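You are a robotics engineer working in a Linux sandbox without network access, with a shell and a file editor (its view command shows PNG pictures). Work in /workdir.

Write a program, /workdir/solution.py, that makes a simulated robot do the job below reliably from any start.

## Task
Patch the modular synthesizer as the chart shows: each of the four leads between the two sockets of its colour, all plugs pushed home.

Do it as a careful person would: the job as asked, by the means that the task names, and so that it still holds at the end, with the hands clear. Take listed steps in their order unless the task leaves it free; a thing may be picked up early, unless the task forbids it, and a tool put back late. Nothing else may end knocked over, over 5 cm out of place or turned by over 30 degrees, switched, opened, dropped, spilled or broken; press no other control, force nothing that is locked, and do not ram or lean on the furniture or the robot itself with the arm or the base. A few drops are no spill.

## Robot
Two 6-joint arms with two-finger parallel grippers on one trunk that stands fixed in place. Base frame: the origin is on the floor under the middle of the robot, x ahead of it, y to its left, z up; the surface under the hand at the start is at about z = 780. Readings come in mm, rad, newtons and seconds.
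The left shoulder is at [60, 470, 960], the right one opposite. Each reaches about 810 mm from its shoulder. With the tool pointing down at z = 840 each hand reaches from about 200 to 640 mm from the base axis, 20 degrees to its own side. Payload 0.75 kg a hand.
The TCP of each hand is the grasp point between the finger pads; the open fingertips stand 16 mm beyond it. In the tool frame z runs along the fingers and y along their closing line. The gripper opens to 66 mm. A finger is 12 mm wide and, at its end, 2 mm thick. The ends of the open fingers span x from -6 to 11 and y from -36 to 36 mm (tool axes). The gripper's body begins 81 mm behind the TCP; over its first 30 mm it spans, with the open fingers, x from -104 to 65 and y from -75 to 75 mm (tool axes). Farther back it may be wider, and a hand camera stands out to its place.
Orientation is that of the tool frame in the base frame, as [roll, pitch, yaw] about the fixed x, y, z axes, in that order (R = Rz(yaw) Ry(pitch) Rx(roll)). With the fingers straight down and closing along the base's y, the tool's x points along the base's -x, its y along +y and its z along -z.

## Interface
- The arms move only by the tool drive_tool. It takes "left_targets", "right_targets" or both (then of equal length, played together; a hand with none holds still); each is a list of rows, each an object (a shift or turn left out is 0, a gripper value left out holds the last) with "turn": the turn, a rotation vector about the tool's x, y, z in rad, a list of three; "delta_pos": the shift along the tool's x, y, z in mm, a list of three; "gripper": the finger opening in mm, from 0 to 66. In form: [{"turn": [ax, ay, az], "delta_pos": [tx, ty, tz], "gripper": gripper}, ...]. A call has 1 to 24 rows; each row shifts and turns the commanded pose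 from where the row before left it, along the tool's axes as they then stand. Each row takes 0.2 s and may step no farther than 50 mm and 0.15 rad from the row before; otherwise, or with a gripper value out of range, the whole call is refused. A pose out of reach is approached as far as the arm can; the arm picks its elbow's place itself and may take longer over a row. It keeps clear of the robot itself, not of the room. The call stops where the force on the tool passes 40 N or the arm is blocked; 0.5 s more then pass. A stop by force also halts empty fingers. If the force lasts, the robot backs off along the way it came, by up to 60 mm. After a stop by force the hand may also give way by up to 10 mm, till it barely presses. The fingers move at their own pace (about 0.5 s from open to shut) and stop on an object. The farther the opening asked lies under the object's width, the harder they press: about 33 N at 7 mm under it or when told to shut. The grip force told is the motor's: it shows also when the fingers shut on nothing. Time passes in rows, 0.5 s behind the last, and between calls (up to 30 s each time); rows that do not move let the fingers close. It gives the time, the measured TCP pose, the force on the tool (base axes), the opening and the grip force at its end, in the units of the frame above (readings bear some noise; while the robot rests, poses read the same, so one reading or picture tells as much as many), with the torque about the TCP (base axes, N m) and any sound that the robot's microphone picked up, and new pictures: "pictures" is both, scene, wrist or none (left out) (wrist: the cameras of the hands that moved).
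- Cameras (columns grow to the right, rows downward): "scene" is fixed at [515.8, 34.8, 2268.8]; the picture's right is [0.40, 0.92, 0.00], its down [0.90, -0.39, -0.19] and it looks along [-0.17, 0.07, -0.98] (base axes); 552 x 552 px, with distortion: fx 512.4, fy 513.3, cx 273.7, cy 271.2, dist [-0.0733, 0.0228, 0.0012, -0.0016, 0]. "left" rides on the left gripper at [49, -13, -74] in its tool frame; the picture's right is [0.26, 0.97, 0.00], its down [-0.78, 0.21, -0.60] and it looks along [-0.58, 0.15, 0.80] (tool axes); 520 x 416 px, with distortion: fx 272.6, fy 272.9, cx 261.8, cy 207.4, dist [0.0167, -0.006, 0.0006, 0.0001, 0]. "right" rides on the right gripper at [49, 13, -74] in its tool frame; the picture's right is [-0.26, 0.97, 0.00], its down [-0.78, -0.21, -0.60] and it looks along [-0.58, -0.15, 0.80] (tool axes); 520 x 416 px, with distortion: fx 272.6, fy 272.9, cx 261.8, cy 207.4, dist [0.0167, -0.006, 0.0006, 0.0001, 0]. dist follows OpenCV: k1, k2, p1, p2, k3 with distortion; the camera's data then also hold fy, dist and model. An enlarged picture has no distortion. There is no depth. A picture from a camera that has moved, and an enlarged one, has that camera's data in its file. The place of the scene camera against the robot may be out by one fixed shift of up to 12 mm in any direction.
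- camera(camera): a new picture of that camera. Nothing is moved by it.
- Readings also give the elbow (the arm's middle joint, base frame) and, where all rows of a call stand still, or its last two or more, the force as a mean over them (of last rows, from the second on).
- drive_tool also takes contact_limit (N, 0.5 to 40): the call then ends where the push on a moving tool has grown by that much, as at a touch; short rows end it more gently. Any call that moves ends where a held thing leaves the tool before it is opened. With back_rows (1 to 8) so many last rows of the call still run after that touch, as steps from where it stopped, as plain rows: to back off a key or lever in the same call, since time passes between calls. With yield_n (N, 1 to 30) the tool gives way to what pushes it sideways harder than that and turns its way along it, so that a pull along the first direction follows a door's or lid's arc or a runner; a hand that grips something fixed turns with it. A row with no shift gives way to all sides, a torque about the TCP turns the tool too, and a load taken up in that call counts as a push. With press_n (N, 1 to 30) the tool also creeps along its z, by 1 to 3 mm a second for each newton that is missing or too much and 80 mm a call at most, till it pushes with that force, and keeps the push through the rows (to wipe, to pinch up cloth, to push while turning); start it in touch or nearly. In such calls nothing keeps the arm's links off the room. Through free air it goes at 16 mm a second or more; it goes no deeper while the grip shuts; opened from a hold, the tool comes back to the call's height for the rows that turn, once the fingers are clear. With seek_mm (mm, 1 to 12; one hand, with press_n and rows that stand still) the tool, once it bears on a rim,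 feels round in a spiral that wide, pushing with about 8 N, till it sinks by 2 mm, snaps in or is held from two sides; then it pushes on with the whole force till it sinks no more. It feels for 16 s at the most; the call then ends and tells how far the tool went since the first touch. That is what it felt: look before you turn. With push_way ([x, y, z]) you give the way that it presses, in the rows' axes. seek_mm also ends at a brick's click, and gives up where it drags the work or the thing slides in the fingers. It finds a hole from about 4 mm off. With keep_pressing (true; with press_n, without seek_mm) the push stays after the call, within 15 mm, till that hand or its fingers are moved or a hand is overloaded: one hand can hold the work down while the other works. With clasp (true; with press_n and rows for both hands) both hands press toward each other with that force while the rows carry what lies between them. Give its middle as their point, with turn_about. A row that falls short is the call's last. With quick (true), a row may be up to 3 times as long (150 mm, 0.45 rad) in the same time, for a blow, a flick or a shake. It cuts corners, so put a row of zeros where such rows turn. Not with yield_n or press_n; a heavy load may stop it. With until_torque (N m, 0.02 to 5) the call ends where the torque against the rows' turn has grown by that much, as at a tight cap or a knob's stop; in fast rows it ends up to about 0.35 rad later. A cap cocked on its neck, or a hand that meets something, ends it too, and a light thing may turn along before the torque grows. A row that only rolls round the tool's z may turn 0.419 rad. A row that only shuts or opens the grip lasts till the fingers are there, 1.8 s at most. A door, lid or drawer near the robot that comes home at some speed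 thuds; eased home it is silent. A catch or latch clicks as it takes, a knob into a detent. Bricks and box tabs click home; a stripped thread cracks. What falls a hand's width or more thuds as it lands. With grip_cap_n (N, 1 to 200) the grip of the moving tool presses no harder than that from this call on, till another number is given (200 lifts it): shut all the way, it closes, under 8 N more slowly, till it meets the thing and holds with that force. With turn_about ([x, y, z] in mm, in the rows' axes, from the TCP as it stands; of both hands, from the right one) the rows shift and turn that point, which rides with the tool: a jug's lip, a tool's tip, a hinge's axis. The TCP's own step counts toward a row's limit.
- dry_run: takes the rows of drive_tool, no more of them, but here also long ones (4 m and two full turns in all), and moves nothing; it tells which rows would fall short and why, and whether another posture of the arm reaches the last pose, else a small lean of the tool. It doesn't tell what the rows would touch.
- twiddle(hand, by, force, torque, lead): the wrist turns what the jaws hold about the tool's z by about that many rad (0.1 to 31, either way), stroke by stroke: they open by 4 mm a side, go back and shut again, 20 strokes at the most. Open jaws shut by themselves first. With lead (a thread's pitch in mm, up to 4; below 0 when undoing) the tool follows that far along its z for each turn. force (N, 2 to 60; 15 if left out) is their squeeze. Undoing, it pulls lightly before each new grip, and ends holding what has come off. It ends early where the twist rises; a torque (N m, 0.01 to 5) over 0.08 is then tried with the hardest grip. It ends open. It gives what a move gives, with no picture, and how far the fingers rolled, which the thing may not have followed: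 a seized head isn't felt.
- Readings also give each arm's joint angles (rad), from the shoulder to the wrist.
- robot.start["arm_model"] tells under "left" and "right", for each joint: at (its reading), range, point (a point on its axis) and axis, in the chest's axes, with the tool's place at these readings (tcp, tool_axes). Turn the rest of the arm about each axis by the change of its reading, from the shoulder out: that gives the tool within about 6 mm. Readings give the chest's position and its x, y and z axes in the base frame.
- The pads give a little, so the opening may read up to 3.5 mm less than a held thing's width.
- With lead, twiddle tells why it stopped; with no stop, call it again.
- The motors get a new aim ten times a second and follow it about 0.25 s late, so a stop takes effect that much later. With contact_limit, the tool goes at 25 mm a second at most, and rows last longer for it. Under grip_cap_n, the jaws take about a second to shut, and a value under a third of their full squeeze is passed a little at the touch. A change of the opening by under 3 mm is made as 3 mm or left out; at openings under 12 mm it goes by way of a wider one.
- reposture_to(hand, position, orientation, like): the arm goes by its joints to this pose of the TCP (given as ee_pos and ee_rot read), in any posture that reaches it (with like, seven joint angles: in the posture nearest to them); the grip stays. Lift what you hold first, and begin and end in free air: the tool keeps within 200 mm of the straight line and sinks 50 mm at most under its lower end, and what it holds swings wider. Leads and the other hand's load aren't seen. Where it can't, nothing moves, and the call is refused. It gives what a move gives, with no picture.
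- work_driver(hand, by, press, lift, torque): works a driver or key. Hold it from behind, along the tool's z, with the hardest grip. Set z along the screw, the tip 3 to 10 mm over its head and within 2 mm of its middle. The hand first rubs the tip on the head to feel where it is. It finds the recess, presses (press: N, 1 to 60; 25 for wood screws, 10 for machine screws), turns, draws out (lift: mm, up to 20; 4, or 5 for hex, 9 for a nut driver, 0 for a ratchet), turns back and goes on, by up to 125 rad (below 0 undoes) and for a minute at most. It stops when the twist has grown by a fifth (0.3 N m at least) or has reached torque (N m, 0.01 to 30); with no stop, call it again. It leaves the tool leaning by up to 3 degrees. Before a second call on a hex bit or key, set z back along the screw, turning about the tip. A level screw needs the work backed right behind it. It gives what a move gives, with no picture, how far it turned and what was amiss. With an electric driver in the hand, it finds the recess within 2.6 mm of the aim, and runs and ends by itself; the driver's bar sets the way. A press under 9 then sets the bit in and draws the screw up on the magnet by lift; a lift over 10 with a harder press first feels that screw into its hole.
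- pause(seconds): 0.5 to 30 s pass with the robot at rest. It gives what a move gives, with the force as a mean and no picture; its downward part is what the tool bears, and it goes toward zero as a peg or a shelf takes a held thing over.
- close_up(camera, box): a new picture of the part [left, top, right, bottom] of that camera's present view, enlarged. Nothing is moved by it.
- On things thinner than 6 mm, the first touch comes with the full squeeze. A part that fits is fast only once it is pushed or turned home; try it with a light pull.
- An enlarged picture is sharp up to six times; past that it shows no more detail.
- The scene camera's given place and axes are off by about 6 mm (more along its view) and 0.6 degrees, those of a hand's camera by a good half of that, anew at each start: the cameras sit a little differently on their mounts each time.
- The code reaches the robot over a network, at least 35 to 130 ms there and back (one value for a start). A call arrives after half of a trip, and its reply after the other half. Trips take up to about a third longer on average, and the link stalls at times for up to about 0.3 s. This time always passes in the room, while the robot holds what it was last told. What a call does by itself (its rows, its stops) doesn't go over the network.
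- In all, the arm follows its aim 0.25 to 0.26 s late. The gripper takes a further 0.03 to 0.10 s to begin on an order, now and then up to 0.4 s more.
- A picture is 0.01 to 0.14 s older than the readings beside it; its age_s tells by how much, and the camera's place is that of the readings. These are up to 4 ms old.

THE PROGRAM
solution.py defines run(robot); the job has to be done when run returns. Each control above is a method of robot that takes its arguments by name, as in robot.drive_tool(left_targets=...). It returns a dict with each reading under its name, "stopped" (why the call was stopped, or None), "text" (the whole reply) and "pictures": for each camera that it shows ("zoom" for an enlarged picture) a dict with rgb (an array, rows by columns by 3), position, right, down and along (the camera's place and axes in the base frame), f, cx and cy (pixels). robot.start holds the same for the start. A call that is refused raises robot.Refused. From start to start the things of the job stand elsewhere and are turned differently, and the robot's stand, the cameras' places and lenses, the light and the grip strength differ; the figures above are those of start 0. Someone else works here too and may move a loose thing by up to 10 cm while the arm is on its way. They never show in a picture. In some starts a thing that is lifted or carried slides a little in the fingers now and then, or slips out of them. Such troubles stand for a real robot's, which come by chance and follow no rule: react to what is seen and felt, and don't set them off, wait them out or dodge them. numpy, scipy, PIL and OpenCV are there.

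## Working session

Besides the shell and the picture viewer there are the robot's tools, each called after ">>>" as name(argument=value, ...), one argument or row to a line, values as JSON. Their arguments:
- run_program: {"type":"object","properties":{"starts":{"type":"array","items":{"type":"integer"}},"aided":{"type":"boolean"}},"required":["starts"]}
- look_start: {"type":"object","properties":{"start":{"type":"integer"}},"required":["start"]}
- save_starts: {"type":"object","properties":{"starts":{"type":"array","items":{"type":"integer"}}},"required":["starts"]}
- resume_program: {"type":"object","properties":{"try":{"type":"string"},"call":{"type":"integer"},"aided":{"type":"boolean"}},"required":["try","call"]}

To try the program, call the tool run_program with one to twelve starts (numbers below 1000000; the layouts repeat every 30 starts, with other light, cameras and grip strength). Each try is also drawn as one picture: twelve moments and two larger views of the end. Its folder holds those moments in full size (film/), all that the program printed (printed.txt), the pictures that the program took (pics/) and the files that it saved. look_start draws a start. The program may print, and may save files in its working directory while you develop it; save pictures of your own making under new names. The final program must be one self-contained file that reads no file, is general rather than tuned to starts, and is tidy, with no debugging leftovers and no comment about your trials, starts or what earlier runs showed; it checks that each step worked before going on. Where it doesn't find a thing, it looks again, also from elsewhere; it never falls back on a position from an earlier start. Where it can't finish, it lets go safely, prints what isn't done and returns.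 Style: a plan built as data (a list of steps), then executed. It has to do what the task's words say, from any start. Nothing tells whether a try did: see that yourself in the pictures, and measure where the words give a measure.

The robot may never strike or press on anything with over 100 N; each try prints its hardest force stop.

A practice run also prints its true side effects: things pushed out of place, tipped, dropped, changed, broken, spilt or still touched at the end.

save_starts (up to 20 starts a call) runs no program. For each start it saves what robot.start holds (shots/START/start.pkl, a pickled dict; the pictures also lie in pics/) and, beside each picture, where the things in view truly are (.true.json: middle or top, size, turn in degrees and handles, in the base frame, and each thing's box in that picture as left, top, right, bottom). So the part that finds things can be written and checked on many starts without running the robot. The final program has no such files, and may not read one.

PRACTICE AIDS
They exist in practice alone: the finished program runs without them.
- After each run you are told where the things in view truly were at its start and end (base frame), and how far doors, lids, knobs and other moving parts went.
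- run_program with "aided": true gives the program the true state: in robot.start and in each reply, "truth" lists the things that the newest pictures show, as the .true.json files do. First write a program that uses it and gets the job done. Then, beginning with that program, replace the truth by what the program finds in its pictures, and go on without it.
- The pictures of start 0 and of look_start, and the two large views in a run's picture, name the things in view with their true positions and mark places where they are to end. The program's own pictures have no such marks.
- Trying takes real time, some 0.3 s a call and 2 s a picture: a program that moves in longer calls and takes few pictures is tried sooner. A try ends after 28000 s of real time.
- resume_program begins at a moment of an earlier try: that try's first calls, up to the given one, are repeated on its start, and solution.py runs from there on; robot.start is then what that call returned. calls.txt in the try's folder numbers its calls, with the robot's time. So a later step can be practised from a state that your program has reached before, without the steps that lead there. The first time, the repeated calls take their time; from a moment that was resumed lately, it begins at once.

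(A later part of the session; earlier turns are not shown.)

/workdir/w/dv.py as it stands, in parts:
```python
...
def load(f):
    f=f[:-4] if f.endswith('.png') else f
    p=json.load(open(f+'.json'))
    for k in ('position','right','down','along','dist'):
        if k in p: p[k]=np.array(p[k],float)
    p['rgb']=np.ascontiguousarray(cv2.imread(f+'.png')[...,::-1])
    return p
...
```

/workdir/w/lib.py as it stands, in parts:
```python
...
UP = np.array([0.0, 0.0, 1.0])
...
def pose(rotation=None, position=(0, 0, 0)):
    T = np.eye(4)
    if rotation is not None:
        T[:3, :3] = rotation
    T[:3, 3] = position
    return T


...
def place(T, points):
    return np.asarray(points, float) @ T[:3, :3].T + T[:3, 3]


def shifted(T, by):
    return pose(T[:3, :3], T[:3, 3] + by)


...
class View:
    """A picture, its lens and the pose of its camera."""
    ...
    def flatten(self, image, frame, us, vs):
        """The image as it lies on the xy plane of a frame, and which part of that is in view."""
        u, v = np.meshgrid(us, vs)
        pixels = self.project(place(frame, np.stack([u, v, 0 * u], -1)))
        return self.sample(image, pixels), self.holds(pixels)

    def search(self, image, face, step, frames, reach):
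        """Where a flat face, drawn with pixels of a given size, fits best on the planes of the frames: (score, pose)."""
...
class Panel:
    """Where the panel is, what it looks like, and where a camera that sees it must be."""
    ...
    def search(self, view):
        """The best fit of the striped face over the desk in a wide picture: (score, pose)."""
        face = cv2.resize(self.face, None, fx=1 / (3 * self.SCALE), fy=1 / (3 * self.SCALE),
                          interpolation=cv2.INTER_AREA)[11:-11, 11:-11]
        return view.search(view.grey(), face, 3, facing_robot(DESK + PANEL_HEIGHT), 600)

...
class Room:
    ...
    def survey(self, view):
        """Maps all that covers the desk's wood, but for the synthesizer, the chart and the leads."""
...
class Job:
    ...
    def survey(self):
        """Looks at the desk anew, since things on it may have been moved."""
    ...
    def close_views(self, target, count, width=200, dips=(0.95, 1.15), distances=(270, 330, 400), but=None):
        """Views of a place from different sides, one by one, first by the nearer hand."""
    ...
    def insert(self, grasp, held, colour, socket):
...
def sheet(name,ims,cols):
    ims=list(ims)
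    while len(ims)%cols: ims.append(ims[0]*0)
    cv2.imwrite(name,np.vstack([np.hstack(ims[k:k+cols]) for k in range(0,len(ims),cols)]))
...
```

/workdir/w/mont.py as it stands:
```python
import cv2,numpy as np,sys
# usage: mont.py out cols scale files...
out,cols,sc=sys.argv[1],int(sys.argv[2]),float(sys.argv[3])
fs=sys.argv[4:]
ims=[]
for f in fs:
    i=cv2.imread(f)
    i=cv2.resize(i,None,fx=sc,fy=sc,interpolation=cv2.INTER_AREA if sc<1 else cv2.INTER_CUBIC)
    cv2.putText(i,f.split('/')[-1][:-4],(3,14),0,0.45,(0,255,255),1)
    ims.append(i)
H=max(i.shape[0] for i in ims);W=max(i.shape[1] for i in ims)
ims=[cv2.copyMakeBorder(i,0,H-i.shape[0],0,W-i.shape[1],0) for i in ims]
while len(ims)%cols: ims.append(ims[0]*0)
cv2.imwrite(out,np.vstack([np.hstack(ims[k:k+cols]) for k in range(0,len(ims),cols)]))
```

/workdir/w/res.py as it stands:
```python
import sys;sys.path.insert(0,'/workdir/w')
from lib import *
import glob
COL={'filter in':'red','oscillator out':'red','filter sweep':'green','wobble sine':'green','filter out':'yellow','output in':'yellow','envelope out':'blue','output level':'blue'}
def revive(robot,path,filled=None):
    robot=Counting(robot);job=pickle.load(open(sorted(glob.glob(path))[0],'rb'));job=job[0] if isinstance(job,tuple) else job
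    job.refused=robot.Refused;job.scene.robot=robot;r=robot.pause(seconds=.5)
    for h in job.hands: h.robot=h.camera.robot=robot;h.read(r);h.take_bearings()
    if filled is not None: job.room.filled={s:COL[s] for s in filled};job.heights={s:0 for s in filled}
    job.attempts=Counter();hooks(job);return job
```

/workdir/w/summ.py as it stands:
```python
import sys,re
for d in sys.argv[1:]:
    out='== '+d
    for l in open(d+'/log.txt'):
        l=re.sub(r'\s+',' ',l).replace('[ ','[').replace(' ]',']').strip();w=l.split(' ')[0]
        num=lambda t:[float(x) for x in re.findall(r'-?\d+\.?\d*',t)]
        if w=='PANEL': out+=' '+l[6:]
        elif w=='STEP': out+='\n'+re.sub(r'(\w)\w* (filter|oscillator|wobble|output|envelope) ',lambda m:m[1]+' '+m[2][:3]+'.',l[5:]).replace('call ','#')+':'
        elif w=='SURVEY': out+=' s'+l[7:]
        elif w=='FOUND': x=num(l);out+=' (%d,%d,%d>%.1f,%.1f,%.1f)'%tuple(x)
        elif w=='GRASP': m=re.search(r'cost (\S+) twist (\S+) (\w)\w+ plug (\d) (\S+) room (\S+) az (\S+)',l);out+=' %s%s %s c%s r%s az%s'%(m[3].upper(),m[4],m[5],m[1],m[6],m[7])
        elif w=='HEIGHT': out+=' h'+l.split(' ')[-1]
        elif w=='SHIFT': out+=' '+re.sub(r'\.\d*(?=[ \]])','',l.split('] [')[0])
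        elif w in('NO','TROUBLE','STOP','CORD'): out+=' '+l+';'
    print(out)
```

View /workdir/w/m0.png

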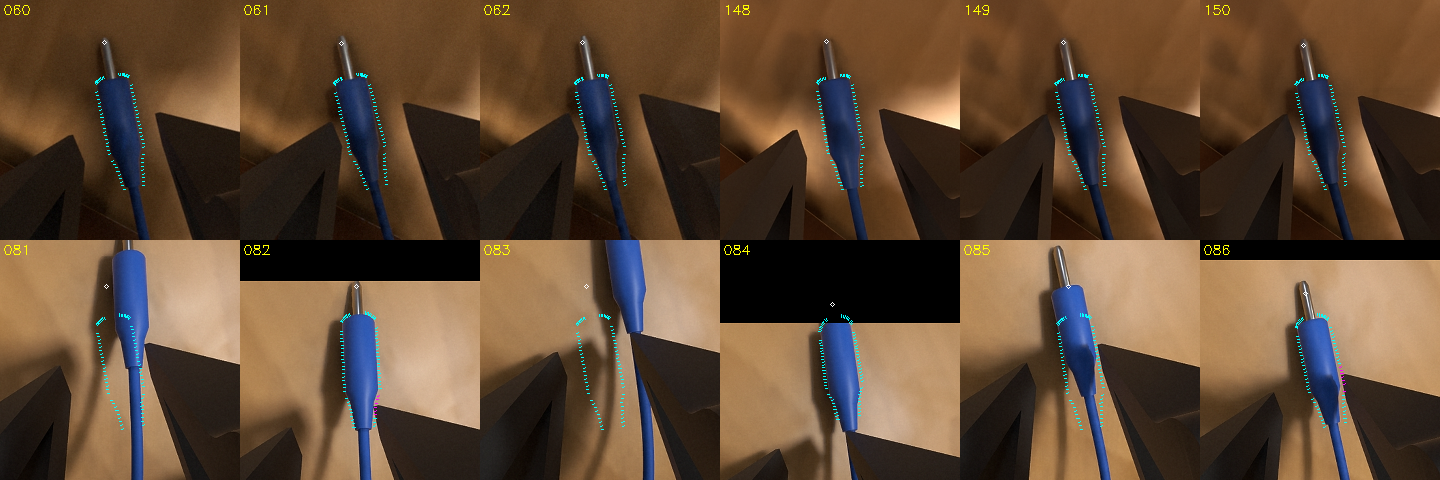

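```bash
cd /workdir; cat > w/s.sh <<'E'
python /workdir/w/summ.py "$@" | sed -E "s/TROUBLE //g; s/ \['[a-z_]+', '([a-z_]+)'\]/@\1/g; s/stopped in row [0-9]+ \([a-z ]+\): the held thing left the tool; the commanded pose is now the measured one/SLIP/g; s/STOP call [0-9]+ SLIP; //g; s/ r[0-9.]+ az/ az/g; s/NO GRASP;/NG/g; s/SHIFT/SH/g; s/the plug is not in the fingers/EMPTY/g; s/the [a-z]+ plug cannot be taken as it lies/CANT/g; s/ +/ /g"
E
sh w/s.sh runs/033_start8 | tail -n +8 | cut -c1-520 | awk 'NR<8||NR>13'; ls runs/033_start8/s*.png | wc -l
```

```text
b out.level #357: s8 (242,-42,-40>0.8,-0.5,-0.3) R0 B52 c2.0 az84 h0.5
g fil.sweep #417: s9 (-234,13,-45>0.9,-0.5,-0.0) (-212,51,-45>0.9,-0.5,-0.0) L0 B60 c15.5 az-24 SH c6 b0 L B75 to [-250 -40 -42. s10 (-250,-43,-45>0.8,-0.5,-0.0) (-212,50,-45>0.9,-0.5,-0.0) L0 A52 c11.0 az-24 SH c3 b0 L B75 to [-250 -40 -42. s11 (-245,-42,-45>0.9,-0.5,-0.0) (-212,50,-45>0.9,-0.5,-0.0) L0 A52 c11.1 az-24 SH c3 b0 L B75 to [-250 -40 -42. s12 (-244,-42,-45>0.9,-0.5,-0.0) (-212,50,-45>0.9,-0.5,-0.0) L0 A52 c11.2 az-24 SLIP@send;
g fil.sweep #520: s13 (-216,-27,-45>0.9,-0.4,-0.0) (-212,50,-45>0.9,-0.5,-0.0) L0 B45 c11.9 az-24 SH c3 b0 L A75 to [-250 -40 -42. s14 (-238,-43,-45>0.9,-0.5,-0.0) (-212,50,-45>0.9,-0.5,-0.0) L0 B52 c12.1 az-24 SH c3 b0 L B75 to [-250 -40 -42. s15 (-240,-44,-45>0.9,-0.5,-0.0) (-212,50,-45>0.9,-0.5,-0.0) L0 B52 c12.4 az-24 SH c4 b0 L A75 to [-250 -40 -42. s16 (-235,-43,-45>0.9,-0.5,-0.0) (-212,50,-45>0.9,-0.5,-0.0) L0 B52 c12.0 az-24 the pin does not find the socket@insert;
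g fil.sweep #773: s17 (-233,-50,-40>0.7,-0.7,-0.3) NG SH NONE CORD 350.0 [-234. -14. -47.]; SH c7 b124 L B60 to [-358 -139 -42. s18 (-273,-146,-44>0.7,0.8,0.1) (-354,-183,-45>-0.4,0.9,0.0) L1 A60 c6.1 az-24 h3.9 h4.5
g wob.sine #943: s19 (-170,-101,-44>-0.1,-1.0,-0.0) NG SH NONE CORD 350.0 [-134. -105. -0.]; SH c5 b149 L A90 to [-127 -41 47.9 s20 (-168,-50,-43>-0.1,-1.0,-0.0) NG SH NONE CORD 350.0 [-160. -46. 7.]; SH c4 b134 L B75 to [-139 -40 40.1 s21 NG SH NONE CORD 350.0 [-168. -29. -18.]; SH c4 b119 L A75 to [-152 -40 32.2 s22 (-173,-60,-43>-0.2,-1.0,-0.0) NG CANT@plug_in;
g wob.sine #1050: s23 (-173,-60,-43>-0.2,-1.0,-0.0) NG SH NONE CORD 350.0 [-168. -33. -21.]; SH c4 b119 L B60 to [-145 -40 59.9 s24 (-168,-51,-43>-0.1,-1.0,-0.0) NG SH NONE CORD 350.0 [-168. -28. -18.]; SH c4 b119 L A75 to [-152 -40 32.2 s25 (-172,-60,-43>-0.2,-1.0,-0.1) NG SH NONE CORD 350.0 [-168. -34. -19.]; SH c4 b119 L A75 to [-152 -40 32.2 s26 (-170,-61,-43>-0.1,-1.0,-0.0) NG CANT@plug_in;
g wob.sine #1164: s27 (-170,-61,-43>-0.1,-1.0,-0.0) NG SH NONE CORD 350.0 [-168. -35. -22.]; SH c4 b119 L A75 to [-152 -40 32.2 s28 (-170,-60,-43>-0.2,-1.0,-0.0) NG SH NONE CORD 350.0 [-167. -35. -23.]; SH c4 b119 L A60 to [-145 -40 59.9 s29 (-168,-54,-42>-0.1,-1.0,-0.0) NG SH NONE CORD 350.0 [-167. -24. -20.]; SH c4 b119 L A60 to [-145 -40 59.9 s30 (-167,-54,-43>-0.1,-1.0,-0.0) NG CANT@plug_in;
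g wob.sine #1871: s49 (-170,-59,-43>-0.1,-1.0,-0.0) NG SH NONE CORD 350.0 [-168. -35. -18.]; SH c4 b134 L B90 to [-139 -40 40.1 s50 (-167,-53,-43>-0.1,-1.0,-0.0) NG SH NONE CORD 350.0 [-168. -24. -16.]; SH c3 b119 L A75 to [-152 -40 32.2 s51 (-168,-59,-43>-0.1,-1.0,-0.0) NG SH NONE CORD 350.0 [-146. -59. 16.]; SH c6 b164 L A90 to [-114 -41 55.7 s52 (-167,-49,-42>0.1,-1.0,0.0) NG CANT@plug_in;
inspect #1992: s53 h-0.0 hinf h0.3 h4.1 h0.3 h4.0 h0.9 h0.3 h0.5 h3.9 h4.2 h4.0 h4.2 h4.4 hinf
reseat g fil.sweep: s54 (-14,-42,17>-0.0,-0.0,-1.0) R0 A45 c0.3 az-24 h3.4 h3.6 h3.6 h4.5 hinf
g wob.sine #2103: s55 (-167,-58,-43>0.0,-1.0,-0.0) NG SH NONE CORD 285.0 [-175. -6. -52.]; SH c4 b104 L A90 to [-165 -40 24.4 s56 (-167,-62,-43>-0.0,-1.0,-0.0) NG SH NONE CORD 280.0 [-175. -11. -49.]; SH c4 b119 L A75 to [-152 -40 32.2 s57 (-168,-51,-42>0.0,-1.0,-0.0) NG SH NONE CORD 290.0 [-175. 0. -52.]; SH c3 b59 L B60 to [-217 -40 16.8 s58 (-167,-50,-43>-0.1,-1.0,-0.0) NG CANT@plug_in;
g wob.sine #2223: s59 (-167,-50,-44>-0.1,-1.0,-0.0) NG SH NONE CORD 350.0 [-154. -53. 10.]; SH c5 b149 L A60 to [-128 -21 47.9 s60 (-168,-18,-43>-0.1,-1.0,-0.0) NG SH NONE CORD 350.0 [-166. 3. -30.]; SH c4 b134 L B75 to [-139 -40 40.1 s61 (-166,-48,-42>-0.0,-1.0,-0.0) NG SH NONE CORD 350.0 [-146. -52. 16.]; SH c6 b164 L B75 to [-86 -27 55.7 s62 (-158,-37,8>0.6,-0.8,-0.0) L0 A60 c1.9 az-0 h0.6
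inspect #2392: s63 h-0.0 hinf h0.4 h4.1 h0.0 h0.2 h4.0 h0.6 h0.3 h0.4 h3.9 h4.2 h4.1 h4.4 h4.7 h6.0
63
```

```bash
cd /workdir/runs/033_start8; python ../../w/mont.py /workdir/w/m0.png 3 0.7 s09.png s16.png s17.png s18.png s19.png s20.png s23.png s55.png s63.png; awk '/SURVEY 18/{f=1} /SURVEY 19/{exit} f' log.txt | grep -E "edge F[3-9]|edge F[12][0-9]|held|took" | sed -E 's/ +/ /g' | cut -c1-130;  awk '/SURVEY 54/{f=1} /SURVEY 55/{exit} f' log.txt | grep -E "edge F[3-9]|edge F[12][0-9]" | sed -E 's/ +/ /g' | cut -c1-130
```

```text
 took [ 3.92 0. 13.87] [0.87 0. 0.5 ] planned [ 2.56 0. 14.88] open 9.9
 held [ 3.81 0.02 12.67] [0.86 0. 0.51] 0.95
 held [ 4.34 -0.02 13.18] [0.86 0. 0.52] 1.00
 held [ 4.39 0.04 13.37] [0.89 0. 0.46] 1.00
 edge F4 miss [0.23 0.2 0.53] z 825.8 rot [ 2.2 1.11 -3.45] F [-1.8 3.8 7.8] 
 edge F5 miss [-0.07 -0.05 0.19] z 825.0 rot [ 4.38 -0.37 -0.7 ] F [0.7 0.7 9.3] 
 edge F7 miss [-0.21 0.03 -1.44] z 822.5 rot [ 4.66 0.35 -3.09] F [ 3.6 -2.4 9.5] 
 edge F9 miss [ 0.14 -0.03 -0.95] z 820.6 rot [ 7.81 -8.86 -4.28] F [-1.5 0.8 14.3] 
 edge F11 miss [ 0.03 -0.08 0.47] z 820.0 rot [ 5.21 -5.08 -3.36] F [-0.8 0.4 14.9] 
 edge F13 miss [-0.11 -0.07 0.84] z 819.9 rot [ 3.51 -0.99 -0.47] F [ 1.1 -0.8 17.8] 
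 edge F15 miss [ 0.22 -0.13 -0.94] z 818.0 rot [ 6.65 -3.98 -5.72] F [ 0.2 -1.5 19.6] 
 edge F18 miss [0.08 0.05 0.67] z 817.6 rot [ 5.95 -2.66 -5.51] F [-0.8 0.4 22.4] 
 edge F21 miss [ 0.26 -0.18 0.79] z 817.4 rot [ 0.84 -4.07 -2.86] F [-2.6 3.7 30.2] 
 edge F24 miss [0.32 0.15 0.94] z 817.4 rot [ 3.57 -3.09 -2.2 ] F [-0.8 3.6 30.8] 
 edge F27 miss [ 0.24 -0.02 0.43] z 816.8 rot [-0.84 -3.03 2.5 ] F [-1.8 2. 33.4] SNAP 
 edge F5 miss [0.18 0.01 0.85] z 819.8 rot [-4.95 -4.79 1.67] F [3.4 4.9 7. ] 
 edge F7 miss [0.24 0.17 1.01] z 819.8 rot [-0.41 -6.52 1.57] F [ 1. 0.7 10. ] 
 edge F9 miss [0.54 0.13 0.5 ] z 819.3 rot [-1.71 -6.35 3.13] F [-2.1 -1.5 15.2] 
 edge F11 miss [0.62 0.1 0.79] z 819.1 rot [-5.14 -5.75 0.64] F [-2.2 -2.3 17.5] 
 edge F13 miss [0.52 0.05 0.99] z 819.1 rot [-1.27 -3.35 -0.77] F [ 1.7 2. 15.3] 
 edge F15 miss [0.35 0.13 0.2 ] z 818.3 rot [ 0.5 -1.7 2.58] F [ 2.5 2.1 18. ] 
 edge F18 miss [0.66 0.12 1.01] z 818.3 rot [-2.05 -4.29 2.43] F [-2.5 -2.7 25. ] 
 edge F21 miss [0.66 0.14 0.9 ] z 818.2 rot [-1.41 -4.36 1.14] F [ 1.3 1.2 25.7] 
 edge F24 miss [1.04 0.17 0.62] z 817.8 rot [-3.65 -6.1 5.92] F [ 0.7 1.1 29.6] 
 edge F27 miss [1.03 0.06 1. ] z 817.8 rot [-3.7 -6.05 3.94] F [ 0.1 -2.2 33.7] 
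```

View /workdir/w/m0.png

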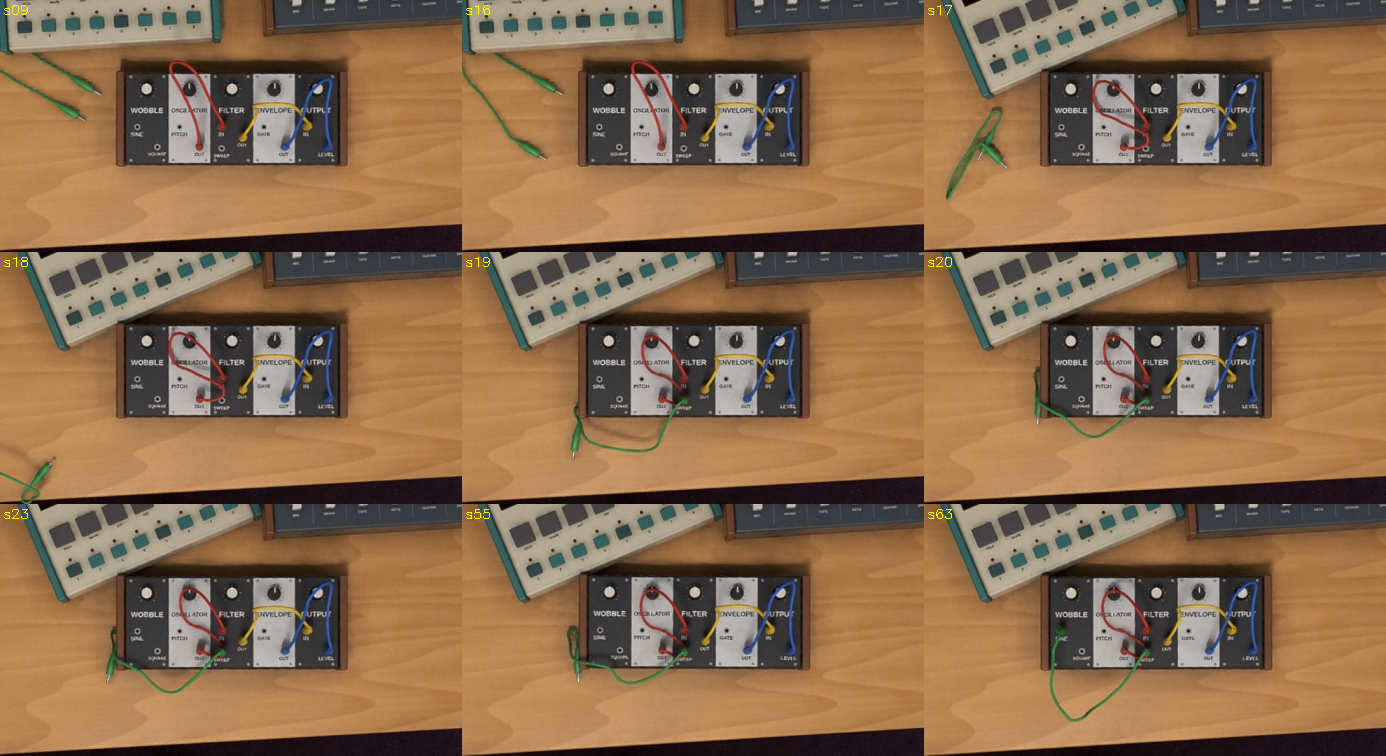

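```bash
cd /workdir/runs/033_start8; awk '/SURVEY 16/{f=1} /SURVEY 17/{exit} f' log.txt | grep -vE "sightlines| find " | sed -E 's/ +/ /g' | grep -vE "edge F[02] " | cut -c1-150 | head -42; grep -n "heard" log.txt | head -5
```

```text
SURVEY 16
 FOUND [-235.4 -43.3 -45.7] [ 0.86 -0.51 -0.02]
 FOUND [-212.4 50.9 -45.4] [ 0.87 -0.5 -0.02]
 GRASP 4.7s cost 12.0 twist 65 left plug 0 B52 room 1.2 az -24 q [ 0.35 0.97 1. 0.75 1.41 -1.97] [ 0.99 0.83 1.13 -0.83 0.62 -1.87] post 0.90 340
 edge F1 miss [-0.73 0.06 -0.14] z 785.3 rot [-1.68 2.63 -3.61] F [ 0.3 -1.1 1. ] 
 took [ 3.4 0. 14.01] [-0.79 0. 0.62] planned [ 3.74 0. 15.18] open 9.4
 feel [12.57 15.62 6.56 2.11 2.03 -3.83] sag [ 35.26 -38.26 -9.73 -12.49 -14.27 -0.57]
 locate 27 [-0.09 0.28 -0.69] [ 0.04 -0.01 -0. ]
 locate 40 [ 0.35 0.12 -0.15] [ 0.03 0.03 -0.04]
 fit 114 measure green [-20.6 -33.8 45.2] [-0.02 -0.04 -1. ] moved [0.47 0.05 0.71] 3.0 deg [0.7 0.43]
 held [ 4.21 -0.24 13.91] [-0.82 0. 0.58] 0.70
 locate 33 [ 0.18 0.58 -0.05] [-0.03 0.06 0.01]
 locate 47 [ 0.56 0.27 -0.62] [-0.02 0.09 -0.04]
 fit 115 measure green [-15.1 -37.2 43.1] [ 0. 0.01 -1. ] moved [ 0.18 0.29 -0.33] 0.2 deg [0.83 0.39]
 held [ 3.95 -0.34 14.13] [-0.82 0. 0.57] 0.83
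 locate 31 [-0.19 0.55 0.01] [-0.08 -0.02 0. ]
 locate 46 [ 0.25 -0.05 -0.52] [ 0.01 0.04 -0.05]
 fit 116 measure green [-11.8 -44.3 34.9] [ 0.01 0. -1. ] moved [-0.1 0.21 -0.31] 0.3 deg [0.87 0.48]
 held [ 3.6 -0.15 14.16] [-0.82 0. 0.58] 0.87
 locate 38 [-0.15 0.38 -0.09] [-0.03 0.02 -0.01]
 locate 49 [ 0.12 -0.08 -0.12] [ 0. -0.01 -0.05]
 fit 117 measure green [-13.4 -45.8 32.2] [-0. -0.01 -1. ] moved [-0.01 0.03 0.37] 0.3 deg [0.85 0.54]
 held [ 3.88 -0.03 13.93] [-0.82 0. 0.57] 0.85
 locate 35 [-0.1 0.29 -0.2 ] [-0. 0.01 0.01]
 locate 42 [ 0.03 0.21 -0.21] [ 0.03 0.02 -0.06]
 fit 118 measure green [-12.1 -43.7 32.3] [-0. -0.02 -1. ] moved [-0.37 0.34 -0.04] 0.7 deg [0.91 0.54]
 held [ 3.58 -0.16 13.57] [-0.83 0. 0.56] 0.91
 locate 37 [-0.1 0.26 -0.08] [-0.02 0.01 -0.01]
 locate 42 [ 0.27 0.03 -0.03] [ 0.03 -0.02 -0.08]
 fit 119 measure green [-13. -43.3 33. ] [-0.01 -0.05 -1. ] moved [ 0.11 -0.04 0.2 ] 2.7 deg [0.88 0.64]
 held [ 3.81 -0. 13.55] [-0.85 0. 0.52] 0.88
STEP green filter sweep call 773
 locate 76 [ 0.16 0.22 -0. ] [ 0. 0. -0.07]
 locate chart 0.85 [506.21 505.1 835. ]
```

```bash
cd /workdir/runs/033_start8; awk '$1>=560 && $1<=775 && $4!="drive_tool"{printf "%s ",$1}' calls.txt; echo; ls pics/*.png | sed -n '1p;$p'; awk '$4!="drive_tool"&&$4!="reposture_to"&&$4!="pause"{n++; if($1>=596&&$1<=640) printf "%s:%d ",$1,n}' calls.txt
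```

```text
562 570 571 572 573 576 579 583 586 595 596 597 598 601 604 618 619 620 621 623 624 625 626 652 653 654 655 682 683 684 685 706 707 708 709 736 737 738 739 774 775 
pics/000_left.png
pics/999_zoom.png
596:201 597:202 598:203 601:204 604:205 618:206 619:207 620:208 621:209 623:210 624:211 625:212 626:213 
```

```bash
cd /workdir/runs/033_start8; ls pics | grep -E "^(59[5-9]|60[0-9]|61[0-9]|62[0-6])_.*png" | tr '\n' ' '; python ../../w/mont.py /workdir/w/m0.png 4 0.7 pics/{601,604,618,620,623,625,736,738}_zoom.png;  python ../../w/mont.py /workdir/w/m1.png 4 0.7 $(ls pics/24{3[5-9],4[0-9]}_zoom.png | tail -12 | awk 'NR%2==0'| head -4)
```

```text
596_zoom.png 599_zoom.png 603_zoom.png 606_zoom.png 615_scene.png 616_zoom.png 617_zoom.png 618_zoom.png 621_zoom.png 624_zoom.png [ WARN:0@0.008] global loadsave.cpp:275 findDecoder imread_('pics/601_zoom.png'): can't open/read file: check file path/integrity
Traceback (most recent call last):
  File "/workdir/runs/033_start8/../../w/mont.py", line 8, in <module>
    i=cv2.resize(i,None,fx=sc,fy=sc,interpolation=cv2.INTER_AREA if sc<1 else cv2.INTER_CUBIC)
cv2.error: OpenCV(4.12.0) /io/opencv/modules/imgproc/src/resize.cpp:4208: error: (-215:Assertion failed) !ssize.empty() in function 'resize'

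ls: cannot access 'pics/243[5-9]_zoom.png': No such file or directory
```

View /workdir/w/m0.png

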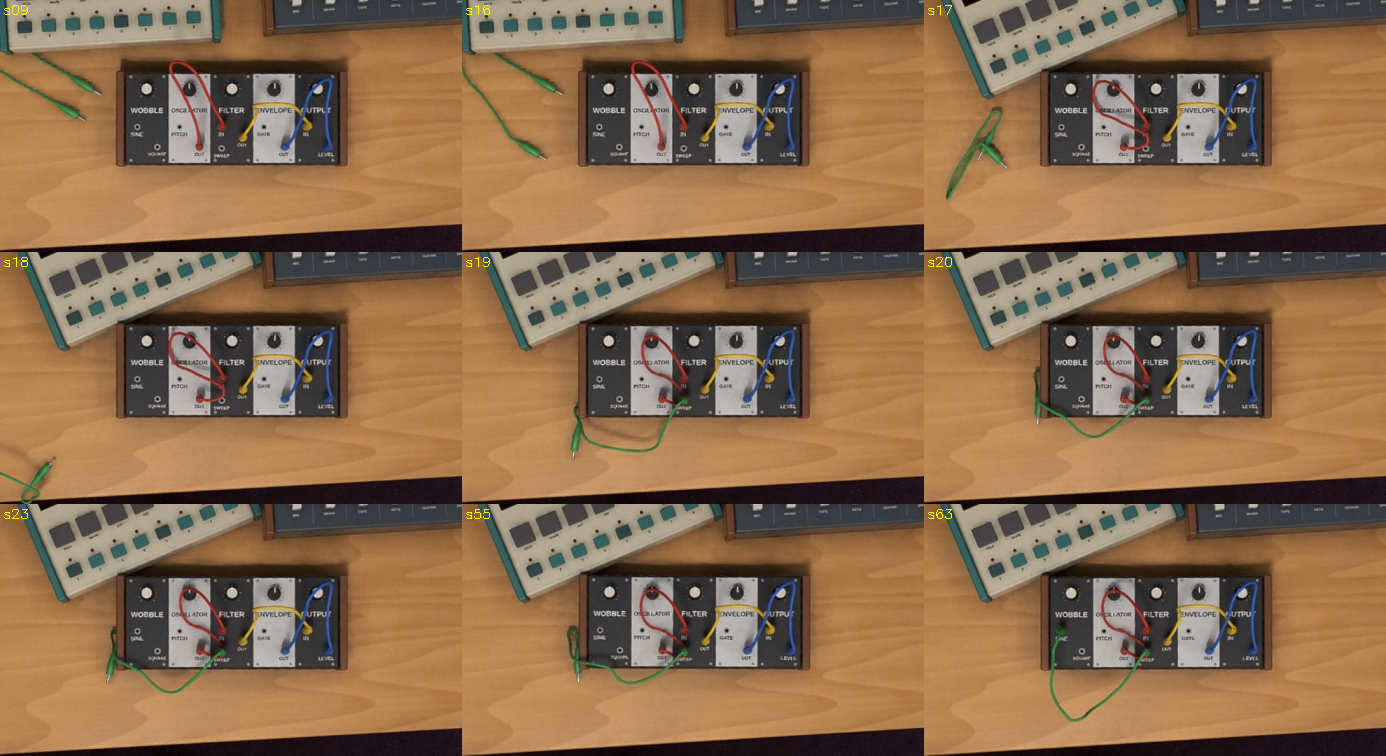

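View /workdir/w/m1.png

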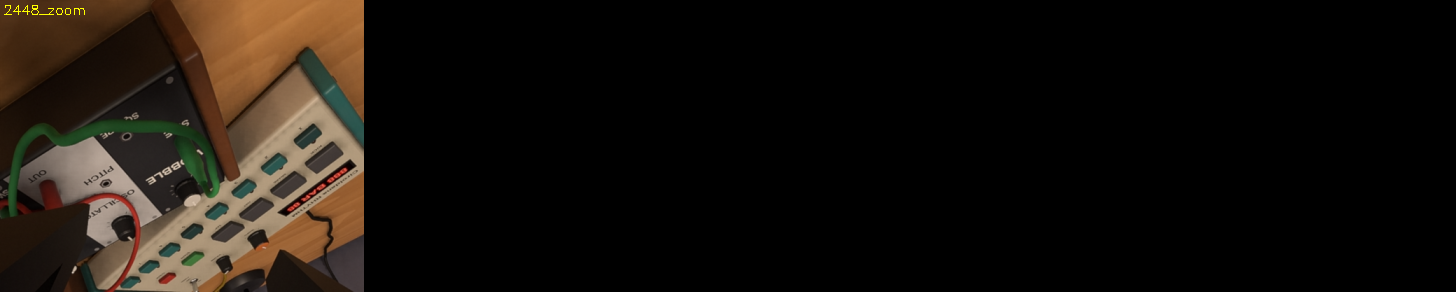

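```bash
cd /workdir/runs/033_start8; L=$(ls pics | grep -E "^(6[2-7][0-9])_.*png"); echo $L; python ../../w/mont.py /workdir/w/m0.png 3 0.75 $(echo $L | tr ' ' '\n' | sed -n '4,6p;8p;10p;12p' | sed 's/^/pics\//')
```

```text
621_zoom.png 624_zoom.png 628_zoom.png 631_zoom.png 641_scene.png 642_zoom.png 643_zoom.png 644_zoom.png 647_zoom.png 650_zoom.png 664_zoom.png 665_zoom.png 666_zoom.png 667_zoom.png 669_zoom.png 670_zoom.png 671_zoom.png 672_zoom.png
```

View /workdir/w/m0.png

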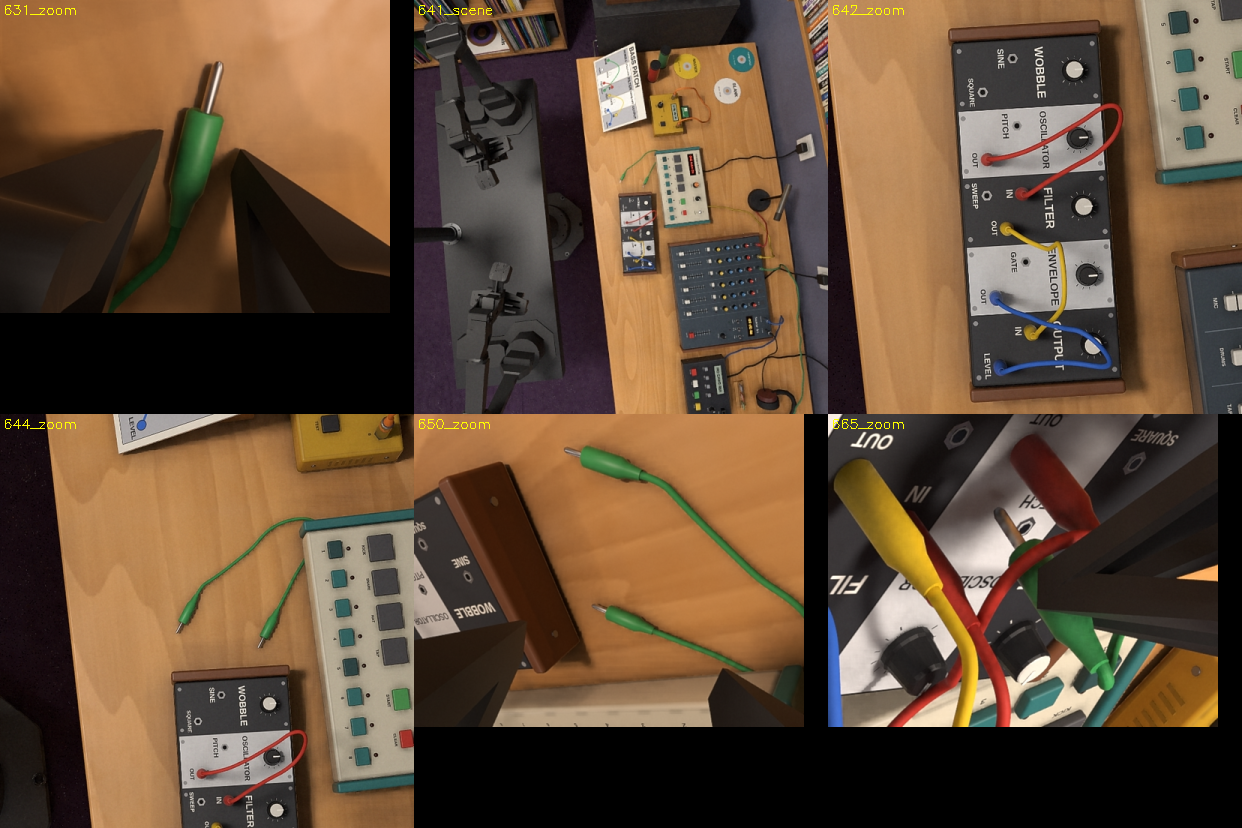

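```bash
cd /tmp
cat > /workdir/w/t15.py <<'E'
import sys,glob,json,pickle;sys.path.insert(0,'/workdir/w')
from lib import *
ims=[]
for k in range(20):
    st=pickle.load(open('/workdir/shots/%d/start.pkl'%k,'rb'));v=View(st['pictures']['scene'])
    P=Panel();_,P.pose=P.search(v)
    if P.pose[0,3]<455: continue
    im,_=v.flatten(v.rgb,shifted(P.pose,-48*UP),np.arange(-470,470,2.),np.arange(220,-130,-2.));im=im[...,::-1].copy()
    cv2.putText(im,'%d x%d'%(k,P.pose[0,3]),(200,170),0,.5,(255,255,255));ims.append(im)
sheet('/workdir/w/m0.png',ims,3)
E
python /workdir/w/t15.py
```

```text
(no output)
```

View /workdir/w/m0.png

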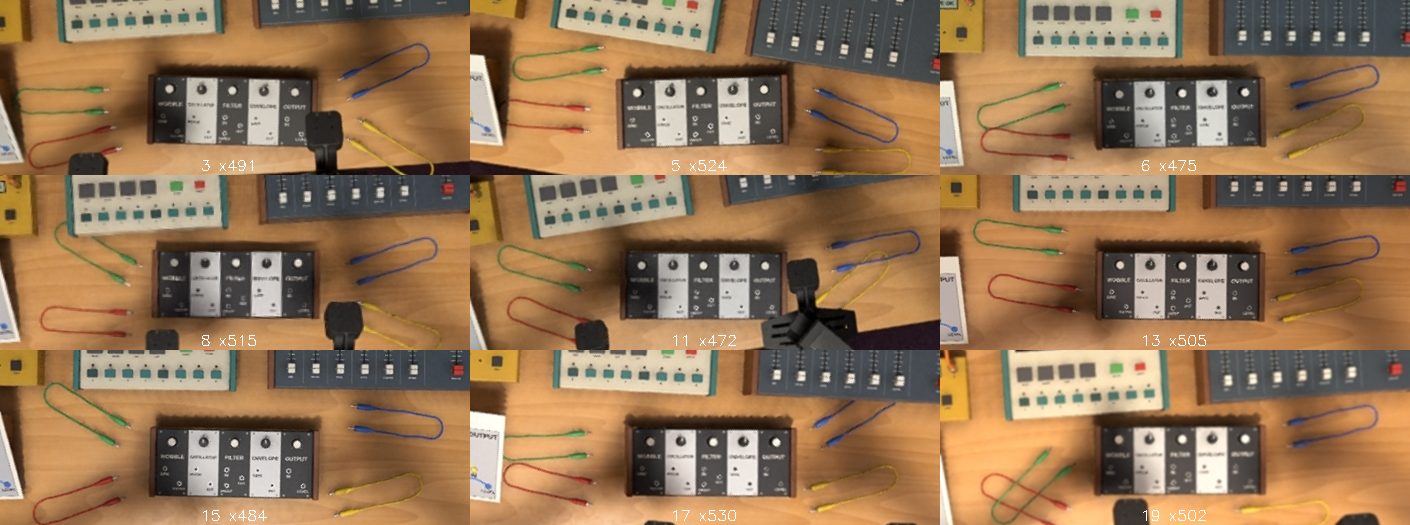

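```bash
cd /workdir; cat > solution.py <<'E'
import sys;sys.path.insert(0,'/workdir/w')
from res import *
def run(robot):
    job=revive(robot,'/workdir/runs/033_start8/job0417.pkl');job.survey()
    t=place(job.panel.pose,(-315,100,-48));ims=[]
    for h,v in job.close_views(t,4,130,dips=(.3,.45),distances=(250,300,380)): ims.append(v.rgb[...,::-1])
    sheet('corner.png',ims,2)
E
```

```text
(no output)
```

>>> resume_program(
  try="runs/033_start8",
  call=417,
)

```text
start 8: the program ran to its end; ended at 709 s after 13 calls; force stops 0; side effects: none; picture: runs/034_start8/film.png
truly, at the start (base frame, mm): red patch lead middle [477.0, 245.0, 783.0]; red patch plug middle [445.0, 152.0, 785.0], turned -166.0 degrees; red patch plug middle [489.0, 147.0, 785.0], turned -168.0 degrees; green patch lead middle [627.0, 215.0, 783.0]; green patch plug middle [555.0, 147.0, 785.0], turned 159.0 degrees; green patch plug middle [592.0, 123.0, 785.0], turned -73.0 degrees; yellow patch lead middle [415.0, -427.0, 783.0]; yellow patch plug middle [434.0, -330.0, 785.0], turned 164.0 degrees; yellow patch plug middle [474.0, -348.0, 785.0], turned 175.0 degrees; blue patch lead middle [572.0, -428.0, 783.0]; blue patch plug middle [525.0, -341.0, 785.0], turned -120.0 degrees; blue patch plug middle [567.0, -329.0, 785.0], turned -146.0 degrees; wobble knob middle [577.0, 31.0, 838.0], turned to -0.0 degrees (shut -135.0, open 135.0); oscillator knob middle [573.0, -28.0, 838.0], turned to -0.0 degrees (shut -135.0, open 135.0); output knob middle [563.0, -205.0, 838.0], turned to -0.0 degrees (shut -135.0, open 135.0); modular synthesizer middle [530.0, -84.0, 806.0], turned -93.0 degrees
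truly, at the end (base frame, mm): red patch lead middle [548.0, -38.0, 913.0]; red patch plug middle [493.0, -37.0, 842.0], turned 105.0 degrees; red patch plug middle [519.0, -70.0, 842.0], turned 155.0 degrees; green patch lead middle [627.0, 215.0, 783.0]; green patch plug middle [555.0, 147.0, 785.0], turned 159.0 degrees; green patch plug middle [592.0, 123.0, 785.0], turned -73.0 degrees; yellow patch lead middle [523.0, -139.0, 932.0]; yellow patch plug middle [512.0, -188.0, 842.0], turned 46.0 degrees; blue patch lead middle [517.0, -186.0, 926.0]; blue patch plug middle [482.0, -214.0, 842.0], turned 124.0 degrees; blue patch plug middle [486.0, -155.0, 842.0], turned -37.0 degrees; patch chart middle [526.0, 512.0, 835.0], turned -89.0 degrees; cable test button middle [688.0, 345.0, 828.0], slid to -0.0 (shut 0.0, open 3.0); wire selector middle [688.0, 425.0, 834.0], turned to -50.0 degrees (shut -50.0, open 50.0); cable tester middle [730.0, 390.0, 802.0], turned -90.0 degrees; step one button middle [675.0, 199.0, 826.0], slid to -0.0 (shut 0.0, open 3.0)
truly, parts that move: wobble knob turns from -135 (shut) to 135 (open) degrees: -0 at the start, -0 to -0 on the way, -0 at the end; oscillator knob turns from -135 (shut) to 135 (open) degrees: -0 at the start, -0 to -0 on the way, -0 at the end; output knob turns from -135 (shut) to 135 (open) degrees: -0 at the start, -0 to -0 on the way, -0 at the end; envelope knob turns from -135 (shut) to 135 (open) degrees: -0 at the start, -0 to -0 on the way, -0 at the end; filter knob turns from -135 (shut) to 135 (open) degrees: -0 at the start, -0 to -0 on the way, -0 at the end; step five button slides from 0 (shut) to 3 (open) mm: -0 at the start, -0 to -0 on the way, -0 at the end; tape channel fader slides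 from 0 (shut) to 72 (open) mm: 0 at the start, 0 to 0 on the way, 0 at the end; step one button slides from 0 (shut) to 3 (open) mm: -0 at the start, -0 to -0 on the way, -0 at the end
```

View /workdir/runs/034_start8/corner.png

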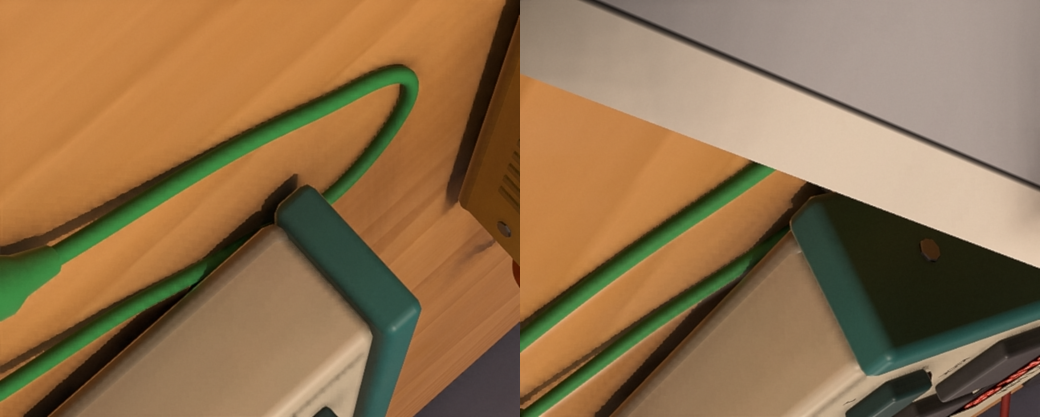

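```bash
cd /workdir; python - <<'E'
import glob,re,collections
c=collections.defaultdict(collections.Counter)
for f in glob.glob('runs/0[23][0-9]_start*/log.txt'):
    if int(f[5:8])<28: continue
    o=None
    for l in open(f):
        if 'took' in l: o=float(l.split()[-1])
        elif o is not None and ('TROUBLE' in l or 'HEIGHT' in l or 'SURVEY' in l):
            c[round(o*2)/2]['slip' if 'left the tool' in l else l.split()[3]+l.split()[4] if 'TROUBLE' in l else 'ok']+=1;o=None
for k in sorted(c): print(k,dict(c[k]))
E
grep HEIGHT runs/033_start6/log.txt | tr -s ' \n' ' ' | sed 's/HEIGHT/;/g'; awk '/STEP blue envelope/{f=1} /STEP blue output/{exit} f' runs/033_start6/log.txt | grep -E "edge F([5-9]|[12][0-9])" | awk '{print $2,$(NF-11),$NF}' | tr '\n' ';'; grep -h "HEIGHT" runs/033_start*/log.txt | awk '$NF!="inf" && $NF<1.5{c[$NF]++} END{for(k in c) print k,c[k]}' | sort -n | tr '\n' ';'
```

```text
1.5 {'ok': 3}
2.0 {'ok': 30}
2.5 {'ok': 4}
7.0 {'slip': 1}
8.5 {'sitsbadly': 1}
9.0 {'ok': 92, 'slip': 4, 'inthe': 2, 'sitsbadly': 2}
9.5 {'slip': 2, 'ok': 64, 'doesnot': 1}
10.0 {'ok': 10}
 ; filter in 0.3 ; oscillator out 0.3 ; filter out 0.3 ; output in 0.3 ; envelope out 0.3 ; output level 0.4 ; filter sweep 4.6 ; filter sweep 0.4 ; wobble sine 0.9 ; filter in 0.2 ; oscillator out inf ; filter out 0.5 ; filter sweep 0.1 ; wobble sine -0.0 ; oscillator out 0.4 ; output in 0.7 ; envelope out 1.0 ; output level 0.5 F5 0.25] 4.8];F7 -0.03 7.4];F9 -0.63] ];F11 z SNAP;-0.2 2;-0.1 4;-0.0 4;0.0 4;0.1 10;0.2 11;0.3 41;0.4 31;0.5 22;0.6 8;0.7 2;0.8 2;0.9 2;1.0 1;1.1 1;
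```

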